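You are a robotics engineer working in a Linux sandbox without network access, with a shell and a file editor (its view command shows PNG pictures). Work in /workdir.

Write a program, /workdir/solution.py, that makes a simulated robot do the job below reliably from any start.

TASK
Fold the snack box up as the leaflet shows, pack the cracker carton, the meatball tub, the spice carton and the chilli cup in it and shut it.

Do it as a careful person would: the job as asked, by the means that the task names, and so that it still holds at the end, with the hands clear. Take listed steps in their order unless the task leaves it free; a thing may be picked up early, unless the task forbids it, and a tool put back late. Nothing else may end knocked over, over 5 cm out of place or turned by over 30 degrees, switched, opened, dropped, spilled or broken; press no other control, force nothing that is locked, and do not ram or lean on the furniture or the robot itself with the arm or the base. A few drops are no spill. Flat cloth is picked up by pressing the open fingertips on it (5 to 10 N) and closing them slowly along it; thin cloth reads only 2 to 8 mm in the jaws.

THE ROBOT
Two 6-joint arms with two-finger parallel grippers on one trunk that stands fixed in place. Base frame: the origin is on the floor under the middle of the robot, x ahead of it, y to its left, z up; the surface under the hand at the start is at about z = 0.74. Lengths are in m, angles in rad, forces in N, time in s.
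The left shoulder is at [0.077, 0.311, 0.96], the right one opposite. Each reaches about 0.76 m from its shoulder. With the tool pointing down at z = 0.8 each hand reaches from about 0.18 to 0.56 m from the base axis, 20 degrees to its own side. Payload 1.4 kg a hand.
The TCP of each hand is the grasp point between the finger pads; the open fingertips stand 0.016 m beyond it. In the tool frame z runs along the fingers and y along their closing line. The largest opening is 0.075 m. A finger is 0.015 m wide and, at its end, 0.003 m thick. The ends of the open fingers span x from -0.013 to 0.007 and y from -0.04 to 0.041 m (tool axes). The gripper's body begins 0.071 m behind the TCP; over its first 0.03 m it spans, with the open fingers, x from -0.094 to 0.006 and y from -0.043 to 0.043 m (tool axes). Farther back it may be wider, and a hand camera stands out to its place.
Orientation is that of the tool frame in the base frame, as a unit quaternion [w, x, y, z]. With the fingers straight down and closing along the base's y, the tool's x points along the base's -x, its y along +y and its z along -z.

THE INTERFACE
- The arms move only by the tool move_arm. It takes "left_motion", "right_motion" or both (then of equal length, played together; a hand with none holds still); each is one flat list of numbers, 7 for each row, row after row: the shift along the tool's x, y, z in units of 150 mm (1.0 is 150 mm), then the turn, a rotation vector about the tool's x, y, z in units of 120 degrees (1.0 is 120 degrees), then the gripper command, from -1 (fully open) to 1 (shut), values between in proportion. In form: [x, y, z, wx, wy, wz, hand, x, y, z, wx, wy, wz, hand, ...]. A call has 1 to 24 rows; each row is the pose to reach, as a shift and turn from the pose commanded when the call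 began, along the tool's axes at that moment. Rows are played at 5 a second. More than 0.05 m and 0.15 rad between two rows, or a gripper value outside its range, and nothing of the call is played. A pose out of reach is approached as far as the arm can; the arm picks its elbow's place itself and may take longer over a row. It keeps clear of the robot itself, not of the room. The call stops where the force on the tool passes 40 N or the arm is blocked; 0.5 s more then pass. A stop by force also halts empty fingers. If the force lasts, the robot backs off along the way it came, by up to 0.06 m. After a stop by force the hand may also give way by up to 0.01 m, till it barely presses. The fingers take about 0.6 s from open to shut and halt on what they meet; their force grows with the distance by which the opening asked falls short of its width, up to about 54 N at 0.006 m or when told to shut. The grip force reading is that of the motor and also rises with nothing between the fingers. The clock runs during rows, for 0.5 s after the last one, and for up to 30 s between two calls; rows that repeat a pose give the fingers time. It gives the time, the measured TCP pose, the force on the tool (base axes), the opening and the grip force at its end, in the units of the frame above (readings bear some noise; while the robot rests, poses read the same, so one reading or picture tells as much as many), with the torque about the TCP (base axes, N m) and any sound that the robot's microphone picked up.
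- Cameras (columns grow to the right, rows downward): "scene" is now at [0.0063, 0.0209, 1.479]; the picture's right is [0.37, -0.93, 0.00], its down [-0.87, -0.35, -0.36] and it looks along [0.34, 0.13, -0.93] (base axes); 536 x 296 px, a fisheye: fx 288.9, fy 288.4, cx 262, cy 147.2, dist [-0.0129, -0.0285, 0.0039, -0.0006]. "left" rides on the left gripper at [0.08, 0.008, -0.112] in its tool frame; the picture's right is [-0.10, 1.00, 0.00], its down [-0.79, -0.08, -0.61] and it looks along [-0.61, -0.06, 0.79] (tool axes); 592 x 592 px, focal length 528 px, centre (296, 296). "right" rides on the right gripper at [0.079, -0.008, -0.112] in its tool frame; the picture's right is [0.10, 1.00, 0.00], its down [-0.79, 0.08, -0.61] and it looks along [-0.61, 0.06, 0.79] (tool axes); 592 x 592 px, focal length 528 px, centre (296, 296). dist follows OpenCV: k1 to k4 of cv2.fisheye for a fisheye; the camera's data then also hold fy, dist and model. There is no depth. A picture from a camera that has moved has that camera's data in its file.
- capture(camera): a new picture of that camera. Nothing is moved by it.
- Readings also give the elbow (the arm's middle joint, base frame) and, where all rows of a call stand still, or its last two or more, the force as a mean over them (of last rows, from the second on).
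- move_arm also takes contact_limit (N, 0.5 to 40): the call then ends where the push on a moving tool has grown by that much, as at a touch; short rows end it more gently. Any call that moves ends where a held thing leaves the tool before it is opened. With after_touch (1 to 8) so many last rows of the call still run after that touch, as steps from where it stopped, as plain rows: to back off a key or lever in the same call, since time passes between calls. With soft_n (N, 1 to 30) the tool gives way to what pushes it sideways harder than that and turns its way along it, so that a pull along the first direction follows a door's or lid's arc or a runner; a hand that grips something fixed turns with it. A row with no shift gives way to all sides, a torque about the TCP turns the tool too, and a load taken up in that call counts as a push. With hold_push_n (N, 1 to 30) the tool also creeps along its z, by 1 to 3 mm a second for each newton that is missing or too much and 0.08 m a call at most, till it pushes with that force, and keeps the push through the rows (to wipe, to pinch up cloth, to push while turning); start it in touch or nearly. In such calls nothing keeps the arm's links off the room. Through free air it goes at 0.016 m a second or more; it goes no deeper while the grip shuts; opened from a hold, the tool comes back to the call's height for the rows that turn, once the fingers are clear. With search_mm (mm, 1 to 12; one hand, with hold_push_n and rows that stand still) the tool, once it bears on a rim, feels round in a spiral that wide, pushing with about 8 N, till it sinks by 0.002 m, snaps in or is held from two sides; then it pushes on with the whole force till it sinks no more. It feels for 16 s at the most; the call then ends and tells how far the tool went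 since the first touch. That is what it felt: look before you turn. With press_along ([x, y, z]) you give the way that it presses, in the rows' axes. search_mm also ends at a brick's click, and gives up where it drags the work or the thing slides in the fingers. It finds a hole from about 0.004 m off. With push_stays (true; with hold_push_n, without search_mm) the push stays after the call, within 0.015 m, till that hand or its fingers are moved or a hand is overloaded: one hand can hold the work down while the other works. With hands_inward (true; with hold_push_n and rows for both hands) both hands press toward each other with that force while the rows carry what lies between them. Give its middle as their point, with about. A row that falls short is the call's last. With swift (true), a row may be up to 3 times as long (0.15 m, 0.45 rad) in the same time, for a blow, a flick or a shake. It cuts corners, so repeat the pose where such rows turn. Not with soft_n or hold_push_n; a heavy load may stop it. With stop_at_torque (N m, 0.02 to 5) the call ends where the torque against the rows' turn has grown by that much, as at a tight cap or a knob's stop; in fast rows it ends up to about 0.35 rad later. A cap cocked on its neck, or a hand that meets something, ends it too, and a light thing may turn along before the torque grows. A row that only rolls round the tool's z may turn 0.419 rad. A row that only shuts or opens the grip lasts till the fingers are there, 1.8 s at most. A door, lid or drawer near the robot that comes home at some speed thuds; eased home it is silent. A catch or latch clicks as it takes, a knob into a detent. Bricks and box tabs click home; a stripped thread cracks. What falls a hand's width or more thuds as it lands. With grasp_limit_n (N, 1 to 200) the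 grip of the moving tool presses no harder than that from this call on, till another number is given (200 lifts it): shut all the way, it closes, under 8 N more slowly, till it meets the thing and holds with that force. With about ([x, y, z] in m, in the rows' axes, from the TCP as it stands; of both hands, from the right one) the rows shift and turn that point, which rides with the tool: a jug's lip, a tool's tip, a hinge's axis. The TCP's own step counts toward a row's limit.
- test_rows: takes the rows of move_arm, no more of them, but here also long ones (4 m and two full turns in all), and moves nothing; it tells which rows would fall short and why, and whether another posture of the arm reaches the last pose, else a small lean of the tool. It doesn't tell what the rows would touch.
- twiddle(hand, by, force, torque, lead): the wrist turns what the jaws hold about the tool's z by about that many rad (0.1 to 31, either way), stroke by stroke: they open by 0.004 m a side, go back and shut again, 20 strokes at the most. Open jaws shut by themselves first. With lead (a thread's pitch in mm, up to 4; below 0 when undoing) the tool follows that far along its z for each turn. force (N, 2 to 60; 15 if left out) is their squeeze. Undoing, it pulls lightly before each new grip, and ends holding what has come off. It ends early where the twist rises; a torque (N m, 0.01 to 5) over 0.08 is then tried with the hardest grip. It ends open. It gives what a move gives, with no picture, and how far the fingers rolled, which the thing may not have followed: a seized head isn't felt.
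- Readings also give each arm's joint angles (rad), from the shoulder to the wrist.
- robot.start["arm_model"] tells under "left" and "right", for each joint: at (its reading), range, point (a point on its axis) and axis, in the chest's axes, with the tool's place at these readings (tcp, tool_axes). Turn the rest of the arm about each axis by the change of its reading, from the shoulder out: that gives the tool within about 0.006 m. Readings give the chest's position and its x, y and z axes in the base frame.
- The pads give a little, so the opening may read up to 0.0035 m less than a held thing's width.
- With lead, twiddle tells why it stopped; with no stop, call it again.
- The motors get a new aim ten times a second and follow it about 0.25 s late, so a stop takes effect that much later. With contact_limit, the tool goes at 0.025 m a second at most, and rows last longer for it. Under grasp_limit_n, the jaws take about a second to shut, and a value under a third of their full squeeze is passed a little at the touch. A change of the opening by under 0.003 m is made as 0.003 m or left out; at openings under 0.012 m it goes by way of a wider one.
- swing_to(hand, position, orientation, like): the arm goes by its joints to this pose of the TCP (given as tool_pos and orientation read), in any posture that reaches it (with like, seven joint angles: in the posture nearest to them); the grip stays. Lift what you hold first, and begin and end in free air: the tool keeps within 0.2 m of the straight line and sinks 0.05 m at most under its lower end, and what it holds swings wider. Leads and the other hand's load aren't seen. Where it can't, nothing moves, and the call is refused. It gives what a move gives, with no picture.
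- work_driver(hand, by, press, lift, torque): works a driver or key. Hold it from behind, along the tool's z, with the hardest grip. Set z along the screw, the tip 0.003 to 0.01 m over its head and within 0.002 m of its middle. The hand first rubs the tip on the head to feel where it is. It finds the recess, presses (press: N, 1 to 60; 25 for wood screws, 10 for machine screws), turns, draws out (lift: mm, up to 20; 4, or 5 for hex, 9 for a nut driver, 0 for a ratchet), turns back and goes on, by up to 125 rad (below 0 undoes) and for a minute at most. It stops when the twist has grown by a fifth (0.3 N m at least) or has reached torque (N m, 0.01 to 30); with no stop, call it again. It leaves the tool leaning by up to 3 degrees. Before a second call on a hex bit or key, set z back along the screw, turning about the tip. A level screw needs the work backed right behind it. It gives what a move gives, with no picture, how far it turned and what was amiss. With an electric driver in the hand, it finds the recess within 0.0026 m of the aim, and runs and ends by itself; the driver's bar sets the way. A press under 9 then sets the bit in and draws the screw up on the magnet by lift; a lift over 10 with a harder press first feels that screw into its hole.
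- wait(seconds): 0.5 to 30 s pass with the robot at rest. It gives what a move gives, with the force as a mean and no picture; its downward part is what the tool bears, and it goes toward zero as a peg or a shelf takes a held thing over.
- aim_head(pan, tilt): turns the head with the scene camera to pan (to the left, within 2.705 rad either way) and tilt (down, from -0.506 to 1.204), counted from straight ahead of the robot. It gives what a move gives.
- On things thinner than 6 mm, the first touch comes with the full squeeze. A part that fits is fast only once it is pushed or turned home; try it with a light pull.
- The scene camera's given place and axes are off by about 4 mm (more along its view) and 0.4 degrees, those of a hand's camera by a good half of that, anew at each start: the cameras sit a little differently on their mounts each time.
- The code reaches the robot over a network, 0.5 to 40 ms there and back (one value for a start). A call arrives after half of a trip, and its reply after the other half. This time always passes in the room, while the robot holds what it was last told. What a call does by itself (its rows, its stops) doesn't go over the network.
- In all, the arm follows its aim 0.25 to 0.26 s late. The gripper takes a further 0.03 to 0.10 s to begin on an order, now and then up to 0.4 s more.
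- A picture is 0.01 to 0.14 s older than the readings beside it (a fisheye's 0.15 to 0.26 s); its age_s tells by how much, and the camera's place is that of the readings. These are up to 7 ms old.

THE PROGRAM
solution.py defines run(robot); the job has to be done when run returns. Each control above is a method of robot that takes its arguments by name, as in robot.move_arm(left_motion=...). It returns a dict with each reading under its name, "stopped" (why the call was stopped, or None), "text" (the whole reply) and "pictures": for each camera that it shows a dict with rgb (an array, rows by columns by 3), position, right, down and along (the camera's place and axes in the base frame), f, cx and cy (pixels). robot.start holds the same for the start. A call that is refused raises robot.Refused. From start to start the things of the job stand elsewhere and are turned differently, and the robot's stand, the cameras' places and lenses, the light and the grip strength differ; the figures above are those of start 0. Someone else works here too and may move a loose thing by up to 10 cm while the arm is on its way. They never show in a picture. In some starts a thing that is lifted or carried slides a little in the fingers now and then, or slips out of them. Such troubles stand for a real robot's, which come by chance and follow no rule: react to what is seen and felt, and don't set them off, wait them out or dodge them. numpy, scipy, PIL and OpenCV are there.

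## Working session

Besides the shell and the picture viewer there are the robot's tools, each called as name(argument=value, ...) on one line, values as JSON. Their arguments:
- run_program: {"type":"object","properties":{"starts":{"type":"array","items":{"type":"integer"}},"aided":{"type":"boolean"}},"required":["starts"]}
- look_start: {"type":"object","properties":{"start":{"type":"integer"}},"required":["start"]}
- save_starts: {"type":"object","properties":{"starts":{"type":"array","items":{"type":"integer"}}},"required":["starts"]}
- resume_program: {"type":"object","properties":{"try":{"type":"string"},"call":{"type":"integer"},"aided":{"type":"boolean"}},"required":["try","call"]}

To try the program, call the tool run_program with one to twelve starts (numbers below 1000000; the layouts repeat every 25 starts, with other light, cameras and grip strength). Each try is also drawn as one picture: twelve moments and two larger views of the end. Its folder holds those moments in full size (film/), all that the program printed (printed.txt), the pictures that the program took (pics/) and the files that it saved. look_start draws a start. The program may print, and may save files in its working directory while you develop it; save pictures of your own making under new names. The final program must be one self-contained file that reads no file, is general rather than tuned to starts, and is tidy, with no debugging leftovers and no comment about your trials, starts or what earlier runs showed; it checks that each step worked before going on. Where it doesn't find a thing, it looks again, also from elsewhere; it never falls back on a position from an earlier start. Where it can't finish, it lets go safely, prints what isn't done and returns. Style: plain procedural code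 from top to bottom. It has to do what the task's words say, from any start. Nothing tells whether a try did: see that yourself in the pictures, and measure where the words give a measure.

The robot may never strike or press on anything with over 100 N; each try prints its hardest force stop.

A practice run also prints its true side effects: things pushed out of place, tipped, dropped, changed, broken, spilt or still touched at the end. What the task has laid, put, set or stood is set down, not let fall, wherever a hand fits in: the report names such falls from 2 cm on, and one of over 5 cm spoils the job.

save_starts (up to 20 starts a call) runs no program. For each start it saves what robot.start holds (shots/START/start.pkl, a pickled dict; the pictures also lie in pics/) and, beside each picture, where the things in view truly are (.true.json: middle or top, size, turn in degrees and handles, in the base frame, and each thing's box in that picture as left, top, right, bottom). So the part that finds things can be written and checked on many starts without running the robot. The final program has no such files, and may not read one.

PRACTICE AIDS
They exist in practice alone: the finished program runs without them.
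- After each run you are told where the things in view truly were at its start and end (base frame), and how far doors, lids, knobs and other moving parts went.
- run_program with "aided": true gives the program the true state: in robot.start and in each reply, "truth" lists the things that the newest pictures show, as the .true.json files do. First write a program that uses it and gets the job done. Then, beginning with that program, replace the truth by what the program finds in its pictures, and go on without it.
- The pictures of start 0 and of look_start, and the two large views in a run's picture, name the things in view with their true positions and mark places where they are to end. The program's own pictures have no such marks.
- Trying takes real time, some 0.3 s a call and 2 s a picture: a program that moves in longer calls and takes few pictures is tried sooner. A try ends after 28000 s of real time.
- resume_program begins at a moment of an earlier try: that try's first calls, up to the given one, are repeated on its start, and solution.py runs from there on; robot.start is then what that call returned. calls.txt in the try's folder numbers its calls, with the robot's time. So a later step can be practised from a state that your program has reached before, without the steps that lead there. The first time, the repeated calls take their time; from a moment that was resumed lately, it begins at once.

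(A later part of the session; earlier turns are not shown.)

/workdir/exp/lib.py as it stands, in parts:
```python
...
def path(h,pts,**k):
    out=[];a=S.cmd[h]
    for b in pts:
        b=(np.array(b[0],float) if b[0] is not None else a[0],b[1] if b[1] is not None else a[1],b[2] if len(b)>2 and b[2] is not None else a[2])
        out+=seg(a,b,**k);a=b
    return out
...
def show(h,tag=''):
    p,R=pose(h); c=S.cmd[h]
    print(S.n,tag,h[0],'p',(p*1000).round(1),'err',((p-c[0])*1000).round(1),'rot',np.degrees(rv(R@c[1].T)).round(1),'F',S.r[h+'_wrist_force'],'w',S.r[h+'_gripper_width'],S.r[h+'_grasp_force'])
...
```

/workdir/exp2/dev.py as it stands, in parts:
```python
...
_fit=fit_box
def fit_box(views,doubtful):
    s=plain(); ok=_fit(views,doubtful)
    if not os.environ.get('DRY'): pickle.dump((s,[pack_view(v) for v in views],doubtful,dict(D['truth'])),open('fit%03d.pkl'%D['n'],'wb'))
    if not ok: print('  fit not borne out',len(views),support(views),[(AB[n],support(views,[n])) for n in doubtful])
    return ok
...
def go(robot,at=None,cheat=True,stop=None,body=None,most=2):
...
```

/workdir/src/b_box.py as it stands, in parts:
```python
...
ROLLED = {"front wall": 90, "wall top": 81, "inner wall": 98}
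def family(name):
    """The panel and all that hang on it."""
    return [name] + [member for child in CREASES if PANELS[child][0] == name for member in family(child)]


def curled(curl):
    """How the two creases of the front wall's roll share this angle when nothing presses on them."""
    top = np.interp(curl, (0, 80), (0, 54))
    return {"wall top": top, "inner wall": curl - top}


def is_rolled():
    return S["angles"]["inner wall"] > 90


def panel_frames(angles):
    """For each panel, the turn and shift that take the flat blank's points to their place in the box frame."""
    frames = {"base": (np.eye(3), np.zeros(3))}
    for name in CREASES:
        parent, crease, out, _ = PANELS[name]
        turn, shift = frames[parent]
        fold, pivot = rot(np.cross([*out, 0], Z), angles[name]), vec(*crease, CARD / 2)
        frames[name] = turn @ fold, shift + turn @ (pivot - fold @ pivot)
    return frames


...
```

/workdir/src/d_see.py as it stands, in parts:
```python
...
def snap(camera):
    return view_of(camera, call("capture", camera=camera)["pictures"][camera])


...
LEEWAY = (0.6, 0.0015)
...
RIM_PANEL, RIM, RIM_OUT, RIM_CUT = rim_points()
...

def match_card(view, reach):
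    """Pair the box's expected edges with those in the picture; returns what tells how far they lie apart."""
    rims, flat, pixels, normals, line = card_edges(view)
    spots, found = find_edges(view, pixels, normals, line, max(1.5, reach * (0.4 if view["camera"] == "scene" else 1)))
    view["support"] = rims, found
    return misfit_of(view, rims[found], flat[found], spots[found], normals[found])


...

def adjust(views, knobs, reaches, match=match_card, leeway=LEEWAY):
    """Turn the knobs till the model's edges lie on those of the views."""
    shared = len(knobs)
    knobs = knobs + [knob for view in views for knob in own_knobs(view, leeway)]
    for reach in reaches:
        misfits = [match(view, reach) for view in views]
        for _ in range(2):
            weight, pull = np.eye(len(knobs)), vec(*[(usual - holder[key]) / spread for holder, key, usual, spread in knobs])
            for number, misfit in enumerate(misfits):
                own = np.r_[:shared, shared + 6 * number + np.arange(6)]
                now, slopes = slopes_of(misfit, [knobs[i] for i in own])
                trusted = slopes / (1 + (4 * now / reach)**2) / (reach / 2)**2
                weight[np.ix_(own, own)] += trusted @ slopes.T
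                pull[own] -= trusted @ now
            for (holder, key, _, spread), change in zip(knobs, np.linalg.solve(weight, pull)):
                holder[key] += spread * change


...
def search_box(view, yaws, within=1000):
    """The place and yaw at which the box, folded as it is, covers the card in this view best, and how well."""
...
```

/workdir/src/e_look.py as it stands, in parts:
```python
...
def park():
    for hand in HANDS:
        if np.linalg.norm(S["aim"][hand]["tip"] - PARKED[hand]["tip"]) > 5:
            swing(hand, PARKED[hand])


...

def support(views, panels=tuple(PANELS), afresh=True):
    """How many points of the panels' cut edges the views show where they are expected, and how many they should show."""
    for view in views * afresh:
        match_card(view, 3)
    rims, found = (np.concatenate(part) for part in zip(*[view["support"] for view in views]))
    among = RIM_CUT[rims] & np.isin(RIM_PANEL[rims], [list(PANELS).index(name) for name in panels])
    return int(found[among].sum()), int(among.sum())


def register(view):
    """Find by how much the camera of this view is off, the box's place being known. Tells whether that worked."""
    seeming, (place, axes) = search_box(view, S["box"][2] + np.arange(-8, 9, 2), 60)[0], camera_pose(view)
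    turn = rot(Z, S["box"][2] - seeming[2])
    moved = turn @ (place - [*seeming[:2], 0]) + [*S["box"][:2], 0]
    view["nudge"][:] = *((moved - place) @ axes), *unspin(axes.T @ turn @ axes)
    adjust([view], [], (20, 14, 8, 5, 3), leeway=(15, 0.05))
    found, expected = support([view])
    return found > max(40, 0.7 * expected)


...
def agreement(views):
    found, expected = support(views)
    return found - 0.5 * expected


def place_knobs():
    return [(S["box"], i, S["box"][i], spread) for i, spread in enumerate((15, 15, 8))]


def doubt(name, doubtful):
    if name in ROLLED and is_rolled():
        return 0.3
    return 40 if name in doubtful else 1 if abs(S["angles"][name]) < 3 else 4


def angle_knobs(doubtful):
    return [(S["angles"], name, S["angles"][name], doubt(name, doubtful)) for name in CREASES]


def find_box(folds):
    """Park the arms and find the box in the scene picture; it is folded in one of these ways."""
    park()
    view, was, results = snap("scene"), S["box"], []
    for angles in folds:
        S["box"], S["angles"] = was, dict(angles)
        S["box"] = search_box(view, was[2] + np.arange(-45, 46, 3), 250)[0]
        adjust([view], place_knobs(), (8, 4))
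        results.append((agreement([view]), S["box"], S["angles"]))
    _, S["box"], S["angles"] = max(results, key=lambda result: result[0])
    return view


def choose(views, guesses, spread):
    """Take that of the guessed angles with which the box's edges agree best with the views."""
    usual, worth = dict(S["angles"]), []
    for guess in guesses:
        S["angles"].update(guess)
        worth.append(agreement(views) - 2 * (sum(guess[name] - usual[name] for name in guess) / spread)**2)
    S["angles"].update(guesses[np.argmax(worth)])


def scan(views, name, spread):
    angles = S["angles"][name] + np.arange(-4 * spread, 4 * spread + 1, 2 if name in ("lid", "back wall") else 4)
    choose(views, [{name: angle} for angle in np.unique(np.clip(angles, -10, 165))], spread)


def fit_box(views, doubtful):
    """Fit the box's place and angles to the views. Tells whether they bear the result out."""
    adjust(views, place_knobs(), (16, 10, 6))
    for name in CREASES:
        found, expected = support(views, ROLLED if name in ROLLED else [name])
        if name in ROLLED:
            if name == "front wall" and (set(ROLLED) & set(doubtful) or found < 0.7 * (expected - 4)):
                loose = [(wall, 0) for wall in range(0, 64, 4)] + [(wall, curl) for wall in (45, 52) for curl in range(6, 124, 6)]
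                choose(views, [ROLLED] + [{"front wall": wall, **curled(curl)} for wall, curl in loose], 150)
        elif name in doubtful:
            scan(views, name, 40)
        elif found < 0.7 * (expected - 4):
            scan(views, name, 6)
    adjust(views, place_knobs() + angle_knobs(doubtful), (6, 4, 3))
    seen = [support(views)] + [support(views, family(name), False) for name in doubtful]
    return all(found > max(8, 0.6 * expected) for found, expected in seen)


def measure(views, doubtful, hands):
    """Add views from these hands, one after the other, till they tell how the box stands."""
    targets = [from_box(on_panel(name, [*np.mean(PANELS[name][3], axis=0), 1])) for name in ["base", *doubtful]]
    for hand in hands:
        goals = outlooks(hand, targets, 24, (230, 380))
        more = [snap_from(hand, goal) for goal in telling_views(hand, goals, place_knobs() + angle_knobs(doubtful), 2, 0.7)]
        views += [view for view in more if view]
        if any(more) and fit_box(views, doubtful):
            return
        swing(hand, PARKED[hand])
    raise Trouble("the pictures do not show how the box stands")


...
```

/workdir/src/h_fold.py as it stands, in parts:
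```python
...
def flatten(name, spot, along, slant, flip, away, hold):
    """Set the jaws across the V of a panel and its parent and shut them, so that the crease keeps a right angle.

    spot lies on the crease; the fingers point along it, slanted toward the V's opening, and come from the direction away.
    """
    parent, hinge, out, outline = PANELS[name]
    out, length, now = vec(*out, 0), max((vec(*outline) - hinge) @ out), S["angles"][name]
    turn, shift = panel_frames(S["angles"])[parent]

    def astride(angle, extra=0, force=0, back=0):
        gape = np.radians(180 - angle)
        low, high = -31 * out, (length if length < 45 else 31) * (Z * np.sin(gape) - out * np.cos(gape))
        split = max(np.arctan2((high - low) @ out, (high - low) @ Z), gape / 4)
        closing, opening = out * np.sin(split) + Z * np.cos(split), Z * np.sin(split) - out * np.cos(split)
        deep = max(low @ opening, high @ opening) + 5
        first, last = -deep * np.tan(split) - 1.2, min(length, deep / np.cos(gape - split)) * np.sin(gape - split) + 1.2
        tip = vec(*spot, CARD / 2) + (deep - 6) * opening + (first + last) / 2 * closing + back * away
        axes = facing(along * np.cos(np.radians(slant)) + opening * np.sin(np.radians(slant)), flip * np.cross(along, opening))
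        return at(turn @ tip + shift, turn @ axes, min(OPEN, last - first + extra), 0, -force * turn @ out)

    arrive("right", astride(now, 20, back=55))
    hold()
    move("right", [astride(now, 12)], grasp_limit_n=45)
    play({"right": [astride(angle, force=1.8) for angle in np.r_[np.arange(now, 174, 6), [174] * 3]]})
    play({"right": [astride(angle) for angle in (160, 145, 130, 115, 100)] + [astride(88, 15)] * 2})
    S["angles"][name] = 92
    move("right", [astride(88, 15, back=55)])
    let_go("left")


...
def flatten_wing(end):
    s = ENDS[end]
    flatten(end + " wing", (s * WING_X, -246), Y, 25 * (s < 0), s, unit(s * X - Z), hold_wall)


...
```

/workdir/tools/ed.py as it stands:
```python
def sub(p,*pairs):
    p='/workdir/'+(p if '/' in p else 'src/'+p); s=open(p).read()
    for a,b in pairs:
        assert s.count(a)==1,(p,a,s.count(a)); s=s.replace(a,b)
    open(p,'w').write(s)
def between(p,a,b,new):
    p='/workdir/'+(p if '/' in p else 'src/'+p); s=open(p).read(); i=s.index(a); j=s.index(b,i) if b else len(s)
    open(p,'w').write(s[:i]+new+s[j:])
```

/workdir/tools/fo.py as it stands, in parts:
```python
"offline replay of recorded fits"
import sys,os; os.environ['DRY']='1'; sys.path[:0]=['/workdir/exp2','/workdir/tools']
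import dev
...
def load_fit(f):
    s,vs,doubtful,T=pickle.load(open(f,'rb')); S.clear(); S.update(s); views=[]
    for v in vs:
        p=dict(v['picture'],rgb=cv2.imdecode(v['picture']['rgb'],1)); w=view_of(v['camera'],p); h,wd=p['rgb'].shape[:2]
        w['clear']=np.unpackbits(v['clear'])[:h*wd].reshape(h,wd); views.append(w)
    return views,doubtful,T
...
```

View /workdir/tmp/a.png

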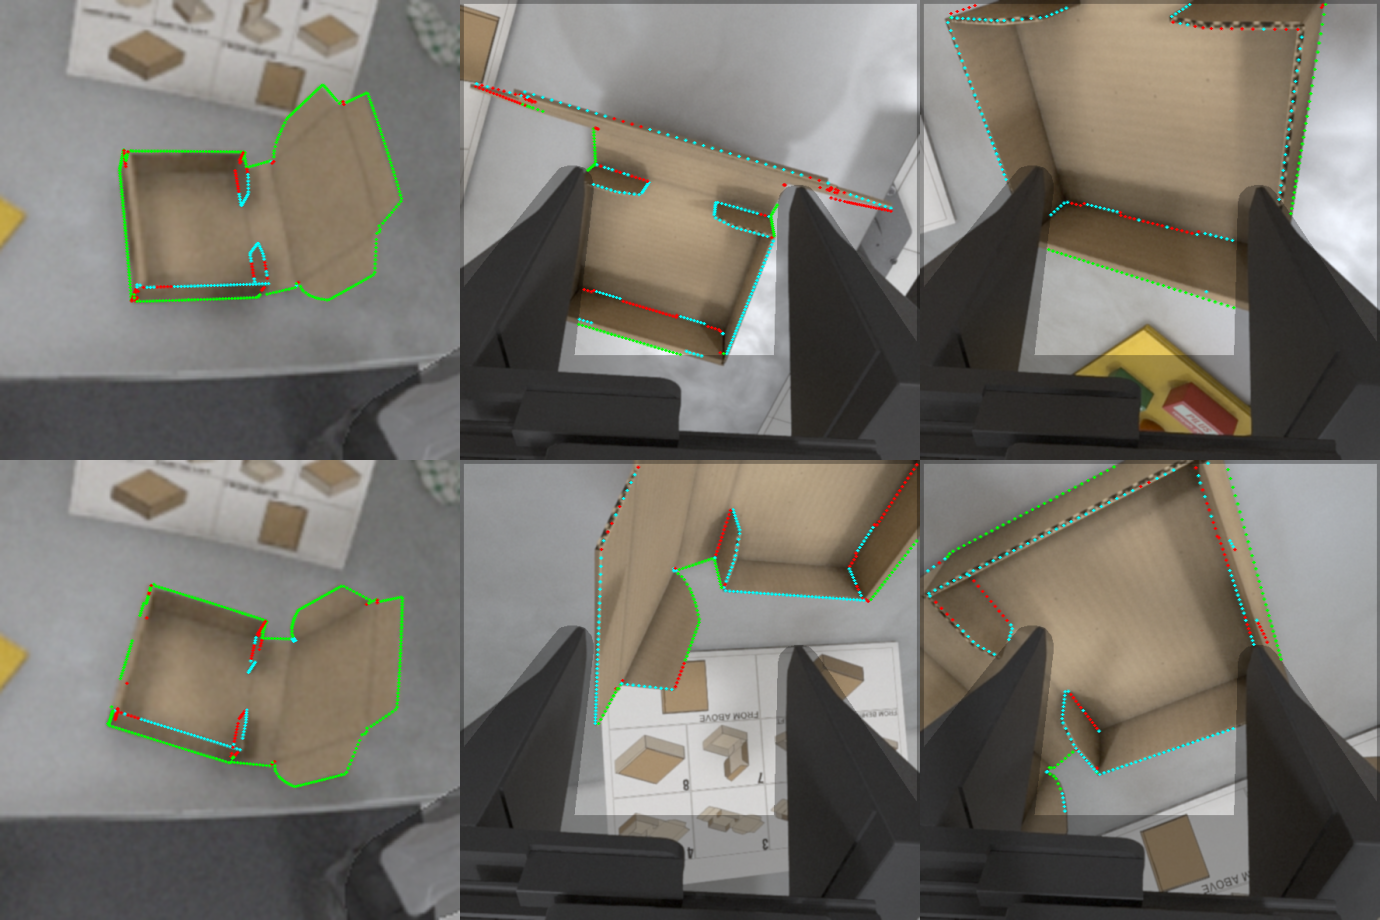

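```bash
cd /workdir && cat > tmp/e1.py <<'EOF'
import sys; sys.path.insert(0,'/workdir/tools')
from ed import *
sub('d_see.py',('''def match_card(view, reach):
    """Pair the box's expected edges with those in the picture; returns what tells how far they lie apart."""''',
'''def rims_of(panels):
    return np.isin(RIM_PANEL, [list(PANELS).index(name) for name in panels])


def match_card(view, reach, panels=PANELS):
    """Pair the panels' expected edges with those in the picture; returns what tells how far they lie apart."""'''),
('''    view["support"] = rims, found
''','''    view["support"] = rims, found
    found = found & rims_of(panels)[rims]
'''),
('reaches, match=match_card, leeway=LEEWAY)','reaches, panels=PANELS, leeway=LEEWAY)'),
('[match(view, reach) for view','[match_card(view, reach, panels) for view'))
between('e_look.py','def support(','def register(','''def support(views, among=None, afresh=True):
    """How many of these rim points the views show where they are expected, and how many they should show."""
    for view in views * afresh:
        match_card(view, 3)
    rims, found = (np.concatenate(part) for part in zip(*[view["support"] for view in views]))
    found = found if among is None else found[among[rims]]
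    return int(found.sum()), len(found)


''')
between('e_look.py','def find_box(','def choose(','''def steady(doubtful):
    """The panels that can be trusted to stand as they are thought to."""
    loose = list(doubtful) + ["back wall"] * (S["angles"]["back wall"] > 5)
    return [name for name in PANELS if not any(name in family(other) for other in loose) or name in ROLLED and is_rolled()]


def find_box(folds):
    """Park the arms and find the box in the scene picture; it is folded in one of these ways."""
    park()
    view, was, results = snap("scene"), S["box"], []
    for angles in folds:
        S["box"], S["angles"] = was, dict(angles)
        S["box"] = search_box(view, was[2] + np.arange(-45, 46, 3), 250)[0]
        adjust([view], place_knobs(), (16, 8, 4), steady([]))
        results.append((agreement([view]), S["box"], S["angles"]))
    _, S["box"], S["angles"] = max(results, key=lambda result: result[0])
    return view


''')
between('e_look.py','def fit_box(','def measure(','''def fit_box(views, doubtful):
    """Fit the box's place and angles to the views. Tells whether they bear the result out."""
    adjust(views, place_knobs(), (20, 12, 6), steady(doubtful))
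    for name in CREASES:
        found, expected = support(views, rims_of(family(name) if name in ("front wall", "lid") else [name]))
        if name in ROLLED:
            if name == "front wall" and not S["seated"] and (set(ROLLED) & set(doubtful) or found < 0.6 * (expected - 4)):
                loose = [(wall, 0) for wall in range(0, 64, 4)] + [(wall, curl) for wall in (45, 52) for curl in range(6, 124, 6)]
                choose(views, [ROLLED] + [{"front wall": wall, **curled(curl)} for wall, curl in loose], 150)
        elif name in doubtful:
            scan(views, name, 40)
        elif found < 0.7 * (expected - 4):
            scan(views, name, 6)
    adjust(views, place_knobs() + angle_knobs(doubtful), (8, 6, 4, 3))
    seen = [support(views)] + [support(views, rims_of(family(name)) & RIM_CUT, False) for name in set(doubtful) - set(steady(doubtful))]
    return all(found > max(8, 0.6 * expected) for found, expected in seen)


''')
sub('h_fold.py',('''np.r_[np.arange(now, 174, 6), [174] * 3]]})
''','''np.arange(now, 174, 6)] + [dict(astride(174, force=1), squeeze=8)] * 3})
'''),('''    def astride(angle, extra=0, force=0, back=0):''','''    def astride(angle, extra=0, force=0, back=0):'''),
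('(s * WING_X, -246)','(s * WING_X, -240)'))
p='/workdir/exp2/dev.py'; s=open(p).read()
s=s.replace("support(views,[n])) for n in doubtful","support(views,rims_of(family(n)))) for n in doubtful"); open(p,'w').write(s)
p='/workdir/tools/fo.py'; s=open(p).read()
s=s.replace("S.update(s); views=[]","S.update(s); S.setdefault('seated',False); views=[]"); open(p,'w').write(s)
EOF
python3 tmp/e1.py; grep -n "support(" src/*.py | cut -c1-140; python3 tools/fo.py '097_start4/fit*' '096_start4/fit*' '095_start4/fit*' '093_start4/fit*'
```

```text
src/e_look.py:61:def support(views, among=None, afresh=True):
src/e_look.py:77:    found, expected = support([view])
src/e_look.py:100:    found, expected = support(views)
src/e_look.py:155:        found, expected = support(views, rims_of(family(name) if name in ("front wall", "lid") else [name]))
src/e_look.py:165:    seen = [support(views)] + [support(views, rims_of(family(name)) & RIM_CUT, False) for name in set(doubtful) - set(steaTraceback (most recent call last):
  File "/workdir/tools/fo.py", line 26, in <module>
    views,doubtful,T=load_fit(f); doubtful=['front wall','wall top','inner wall'] if 'inner wall' in doubtful else doubtful; t=time.time(); A=true_angles(T); pri={AB[n]:'%.0f/%.0f'%(S['angles'][n],A[n]) for n in doubtful}; ok=dev._fit(views,doubtful)
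                                                                                                                                                                                                                                  ~~~~~~~~^^^^^^^^^^^^^^^^
  File "/workdir/src/e_look.py", line 153, in fit_box
    adjust(views, place_knobs(), (20, 12, 6), steady(doubtful))
                                              ~~~~~~^^^^^^^^^^
  File "/workdir/src/e_look.py", line 120, in steady
    loose = list(doubtful) + ["back wall"] * (S["angles"]["back wall"] > 5)
                             ~~~~~~~~~~~~~~^~~~~~~~~~~~~~~~~~~~~~~~~~~~~~~~
TypeError: can't multiply sequence by non-int of type 'numpy.bool'
```

```bash
cd /workdir && cat > tmp/e1.py <<'EOF'
import sys; sys.path.insert(0,'/workdir/tools')
from ed import *
sub('e_look.py',('''list(doubtful) + ["back wall"] * (S["angles"]["back wall"] > 5)''','''[*doubtful, "back wall"] if S["angles"]["back wall"] > 5 else doubtful'''))
sub('b_box.py',('return S["angles"]["inner wall"] > 90','return bool(S["angles"]["inner wall"] > 90)'))
EOF
python3 tmp/e1.py;  python3 tools/fo.py '097_start4/fit*' '096_start4/fit*' '095_start4/fit*' '093_start4/fit*' | cut -c1-200
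```

```text
093_start4/fit412 3 {'FW': '90/52', 'WT': '82/57', 'IW': '98/47'} True [ 0.796 -0.214  0.233] {'WT': 6, 'IW': -8} 3.1s
093_start4/fit420 5 {'FW': '95/52', 'WT': '82/57', 'IW': '102/47'} True [ 0.504 -0.753  0.173] {'WT': 6, 'IW': -7} 5.0s
093_start4/fit426 7 {'FW': '96/52', 'WT': '75/57', 'IW': '108/47'} True [ 0.798 -0.996  0.125] {'WT': 3, 'IW': -4} 7.2s
093_start4/fit433 9 {'FW': '92/52', 'WT': '81/57', 'IW': '102/47'} True [ 0.383 -1.141  0.094] {'WT': 4, 'IW': -5} 9.7s
095_start4/fit454 3 {'FW': '50/50', 'WT': '54/53', 'IW': '46/61'} True [ 1.014 -0.286  0.125] {'Efn': -10, 'WT': 5, 'IW': -5} 3.4s
096_start4/fit416 3 {'FW': '90/90', 'WT': '81/81', 'IW': '98/98'} True [ 0.816 -0.925  1.017] {'Efn': 9, 'Eff': 9} 2.4s
097_start4/fit440 3 {'Ebf': '80/75'} True [ 1.687 -1.282 -0.172]  2.5s
097_start4/fit460 3 {'Ebf': '92/92'} True [ 0.228 -1.415  0.803] {'Efn': 5, 'Eff': 4} 2.6s
097_start4/fit484 3 {'Ebn': '80/75'} True [-0.126 -0.741  0.467]  2.2s
097_start4/fit505 3 {'Ebn': '92/92'} True [ 0.434 -0.346  0.722] {'Eff': 4} 2.5s
097_start4/fit522 3 {'BW': '27/28'} True [ 0.278 -0.555  0.28 ] {'Efn': -6, 'Eff': 4} 4.0s
097_start4/fit549 3 {'L': '43/40'} True [-0.019 -0.654  0.892]  4.0s
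097_start4/fit557 5 {'L': '94/40'} True [-0.09   0.435  0.76 ] {'FW': -48, 'WT': -25, 'IW': -31, 'L': 4} 5.4s
097_start4/fit578 3 {} True [ 0.29  -1.664  0.046] {'Eff': 3, 'L': 3} 1.6s
097_start4/fit607 3 {'Wf': '59/54'} True [ 0.32  -0.558  0.012]  2.0s
097_start4/fit631 3 {'Wf': '92/80'} True [1.958 2.996 0.778] {'Ebn': -6, 'Ebf': -5} 2.4s
```

```bash
cd /workdir && cat > tmp/e1.py <<'EOF'
import sys; sys.path.insert(0,'/workdir/tools')
from ed import *
sub('b_box.py',('''def panel_frames(''','''def is_locked(name):
    return is_rolled() and (name in ROLLED or "front ear" in name)


def panel_frames('''))
sub('e_look.py',('''    if name in ROLLED and is_rolled():
''','''    if is_locked(name):
'''),(' or name in ROLLED and is_rolled()]',' or is_locked(name)]'),
('''        elif found < 0.7 * (expected - 4):''','''        elif found < 0.7 * (expected - 4) and not is_locked(name):'''))
EOF
python3 tmp/e1.py; cat > solution.py <<'EOF'
import sys; sys.path.insert(0,'/workdir/exp2')
import dev
def run(robot): dev.go(robot,at=('097_start4',607),most=2)
EOF
```

```text
(no output)
```

resume_program(try="097_start4", call=607, aided=true)

```text
start 4: the program ran to its end; ended at 1579 s after 134 calls; force stops 0; side effects: none; picture: runs/098_start4/film.png
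truly, at the start (base frame, m): snack box middle [0.392, -0.187, 0.741], turned -180.0 degrees; cracker carton middle [0.344, 0.103, 0.761], turned 144.0 degrees; snack box inside top [0.392, -0.189, 0.743], turned -180.0 degrees; meatball tub middle [0.513, 0.233, 0.762], turned 144.0 degrees; spice carton middle [0.437, 0.128, 0.76], turned 144.0 degrees; chilli cup middle [0.414, 0.225, 0.761], turned 144.0 degrees; snack box right front ear middle [0.275, -0.08, 0.741], turned to -0.0 degrees (shut 90.0, open 0.0); snack box right side middle [0.275, -0.187, 0.741], turned to 0.0 degrees (shut 90.0, open 0.0); goods board middle [0.426, 0.173, 0.746], turned 144.0 degrees; snack box front wall middle [0.391, -0.081, 0.741], turned to -0.0 degrees (shut 90.0, open 0.0); snack box wall top middle [0.391, -0.053, 0.741], turned to -0.0 degrees (shut 90.0, open 0.0); snack box inner wall middle [0.391, -0.025, 0.741], turned to -0.0 degrees (shut 90.0, open 0.0); snack box right back ear middle [0.276, -0.293, 0.741], turned to 0.0 degrees (shut 90.0, open 0.0); snack box back wall middle [0.392, -0.293, 0.741], turned to -0.0 degrees (shut 90.0, open 0.0); snack box left front ear middle [0.507, -0.079, 0.741], turned to -0.0 degrees (shut 90.0, open 0.0); snack box left side middle [0.508, -0.186, 0.741], turned to 0.0 degrees (shut 90.0, open 0.0)
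truly, at the end (base frame, m): snack box middle [0.422, -0.189, 0.741], turned 177.0 degrees; cracker carton middle [0.344, 0.103, 0.761], turned 144.0 degrees; snack box inside top [0.422, -0.191, 0.743], turned 177.0 degrees; meatball tub middle [0.513, 0.233, 0.762], turned 144.0 degrees; spice carton middle [0.437, 0.128, 0.76], turned 144.0 degrees; chilli cup middle [0.414, 0.225, 0.761], turned 144.0 degrees; snack box lid flap middle [0.413, -0.369, 0.918], turned to 55.4 degrees (shut 90.0, open 0.0); snack box lid middle [0.414, -0.347, 0.832], turned to 40.1 degrees (shut 90.0, open 0.0); snack box right lid wing middle [0.327, -0.326, 0.843], turned to 88.5 degrees (shut 90.0, open 0.0); snack box left lid wing middle [0.501, -0.336, 0.843], turned to 90.9 degrees (shut 90.0, open 0.0); snack box right back ear middle [0.353, -0.263, 0.767], turned to 90.8 degrees (shut 90.0, open 0.0); snack box left back ear middle [0.481, -0.27, 0.765], turned to 91.0 degrees (shut 90.0, open 0.0); snack box back wall middle [0.417, -0.293, 0.752], turned to 25.1 degrees (shut 90.0, open 0.0); snack box right side middle [0.33, -0.184, 0.766], turned to 88.8 degrees (shut 90.0, open 0.0); snack box left side middle [0.513, -0.194, 0.766], turned to 91.6 degrees (shut 90.0, open 0.0); snack box wall top middle [0.426, -0.11, 0.791], turned to 81.2 degrees (shut 90.0, open 0.0)
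truly, parts that move: snack box right front ear turns from 90 (shut) to 0 (open) degrees: -0 at the start, -0 to 89.6 on the way, 89.6 at the end; snack box right side turns from 90 (shut) to 0 (open) degrees: 0 at the start, 0 to 91.6 on the way, 88.8 at the end; snack box front wall turns from 90 (shut) to 0 (open) degrees: -0 at the start, -0 to 90 on the way, 89.5 at the end; snack box wall top turns from 90 (shut) to 0 (open) degrees: -0 at the start, -0 to 81.5 on the way, 81.2 at the end; snack box inner wall turns from 90 (shut) to 0 (open) degrees: -0 at the start, -0 to 99.5 on the way, 97.9 at the end; snack box right back ear turns from 90 (shut) to 0 (open) degrees: 0 at the start, -2.1 to 172 on the way, 90.8 at the end; snack box back wall turns from 90 (shut) to 0 (open) degrees: -0 at the start, -0.2 to 72.5 on the way, 25.1 at the end; snack box left front ear turns from 90 (shut) to 0 (open) degrees: -0 at the start, -0 to -0 on the way, -0 at the end
```

```bash
cd /workdir; cat runs/098_start4/log.txt | sed -E 's/Sf=.*IW=[0-9]+//' | cut -c1-200
```

```text
# 607 flatten_wing far 631 t=1346  Ebf=91 Ebn=91 BW=28 L=37 Wf=91 LF=1 box 371 -198 y-19 z0 t0 | off [ 0.8 -0.1  0.7]  15s
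# 631 carry [ 421. -190.   -3.] 648 t=1382  Ebf=91 Ebn=91 BW=27 L=37 Wf=91 LF=1 box 424 -192 y-4 z0 t0 | off [0.  0.  0.8]  16s
# 648 turn_wing near 676 t=1438  Ebf=91 Ebn=91 BW=25 L=39 Wf=91 Wn=54 LF=-1 box 424 -192 y-3 z0 t0 | off [ 1.3  0.2 -0.2] {'Wn': -3} 19s
# 676 flatten_wing near 699 t=1491  Ebf=91 Ebn=91 BW=27 L=39 Wf=91 Wn=89 LF=-1 box 437 -185 y-2 z0 t0 | off [ 1.1 -0.9  0.4]  19s
# 699 carry [ 421. -190.   -3.] 716 t=1526  Ebf=91 Ebn=91 BW=27 L=39 Wf=91 Wn=88 LF=-1 box 422 -188 y-3 z0 t0 | off [0.6 0.7 0.5]  16s
# 716 turn_flap 741 t=1579  Ebf=91 Ebn=91 BW=25 L=40 Wf=91 Wn=88 LF=55 box 422 -189 y-3 z0 t0 | off [-0.6 -0.   0.5]  18s
END 741 t=1579 real 290s  Ebf=91 Ebn=91 BW=25 L=40 Wf=91 Wn=88 LF=55 box 422 -189 y-3 z0 t0
```

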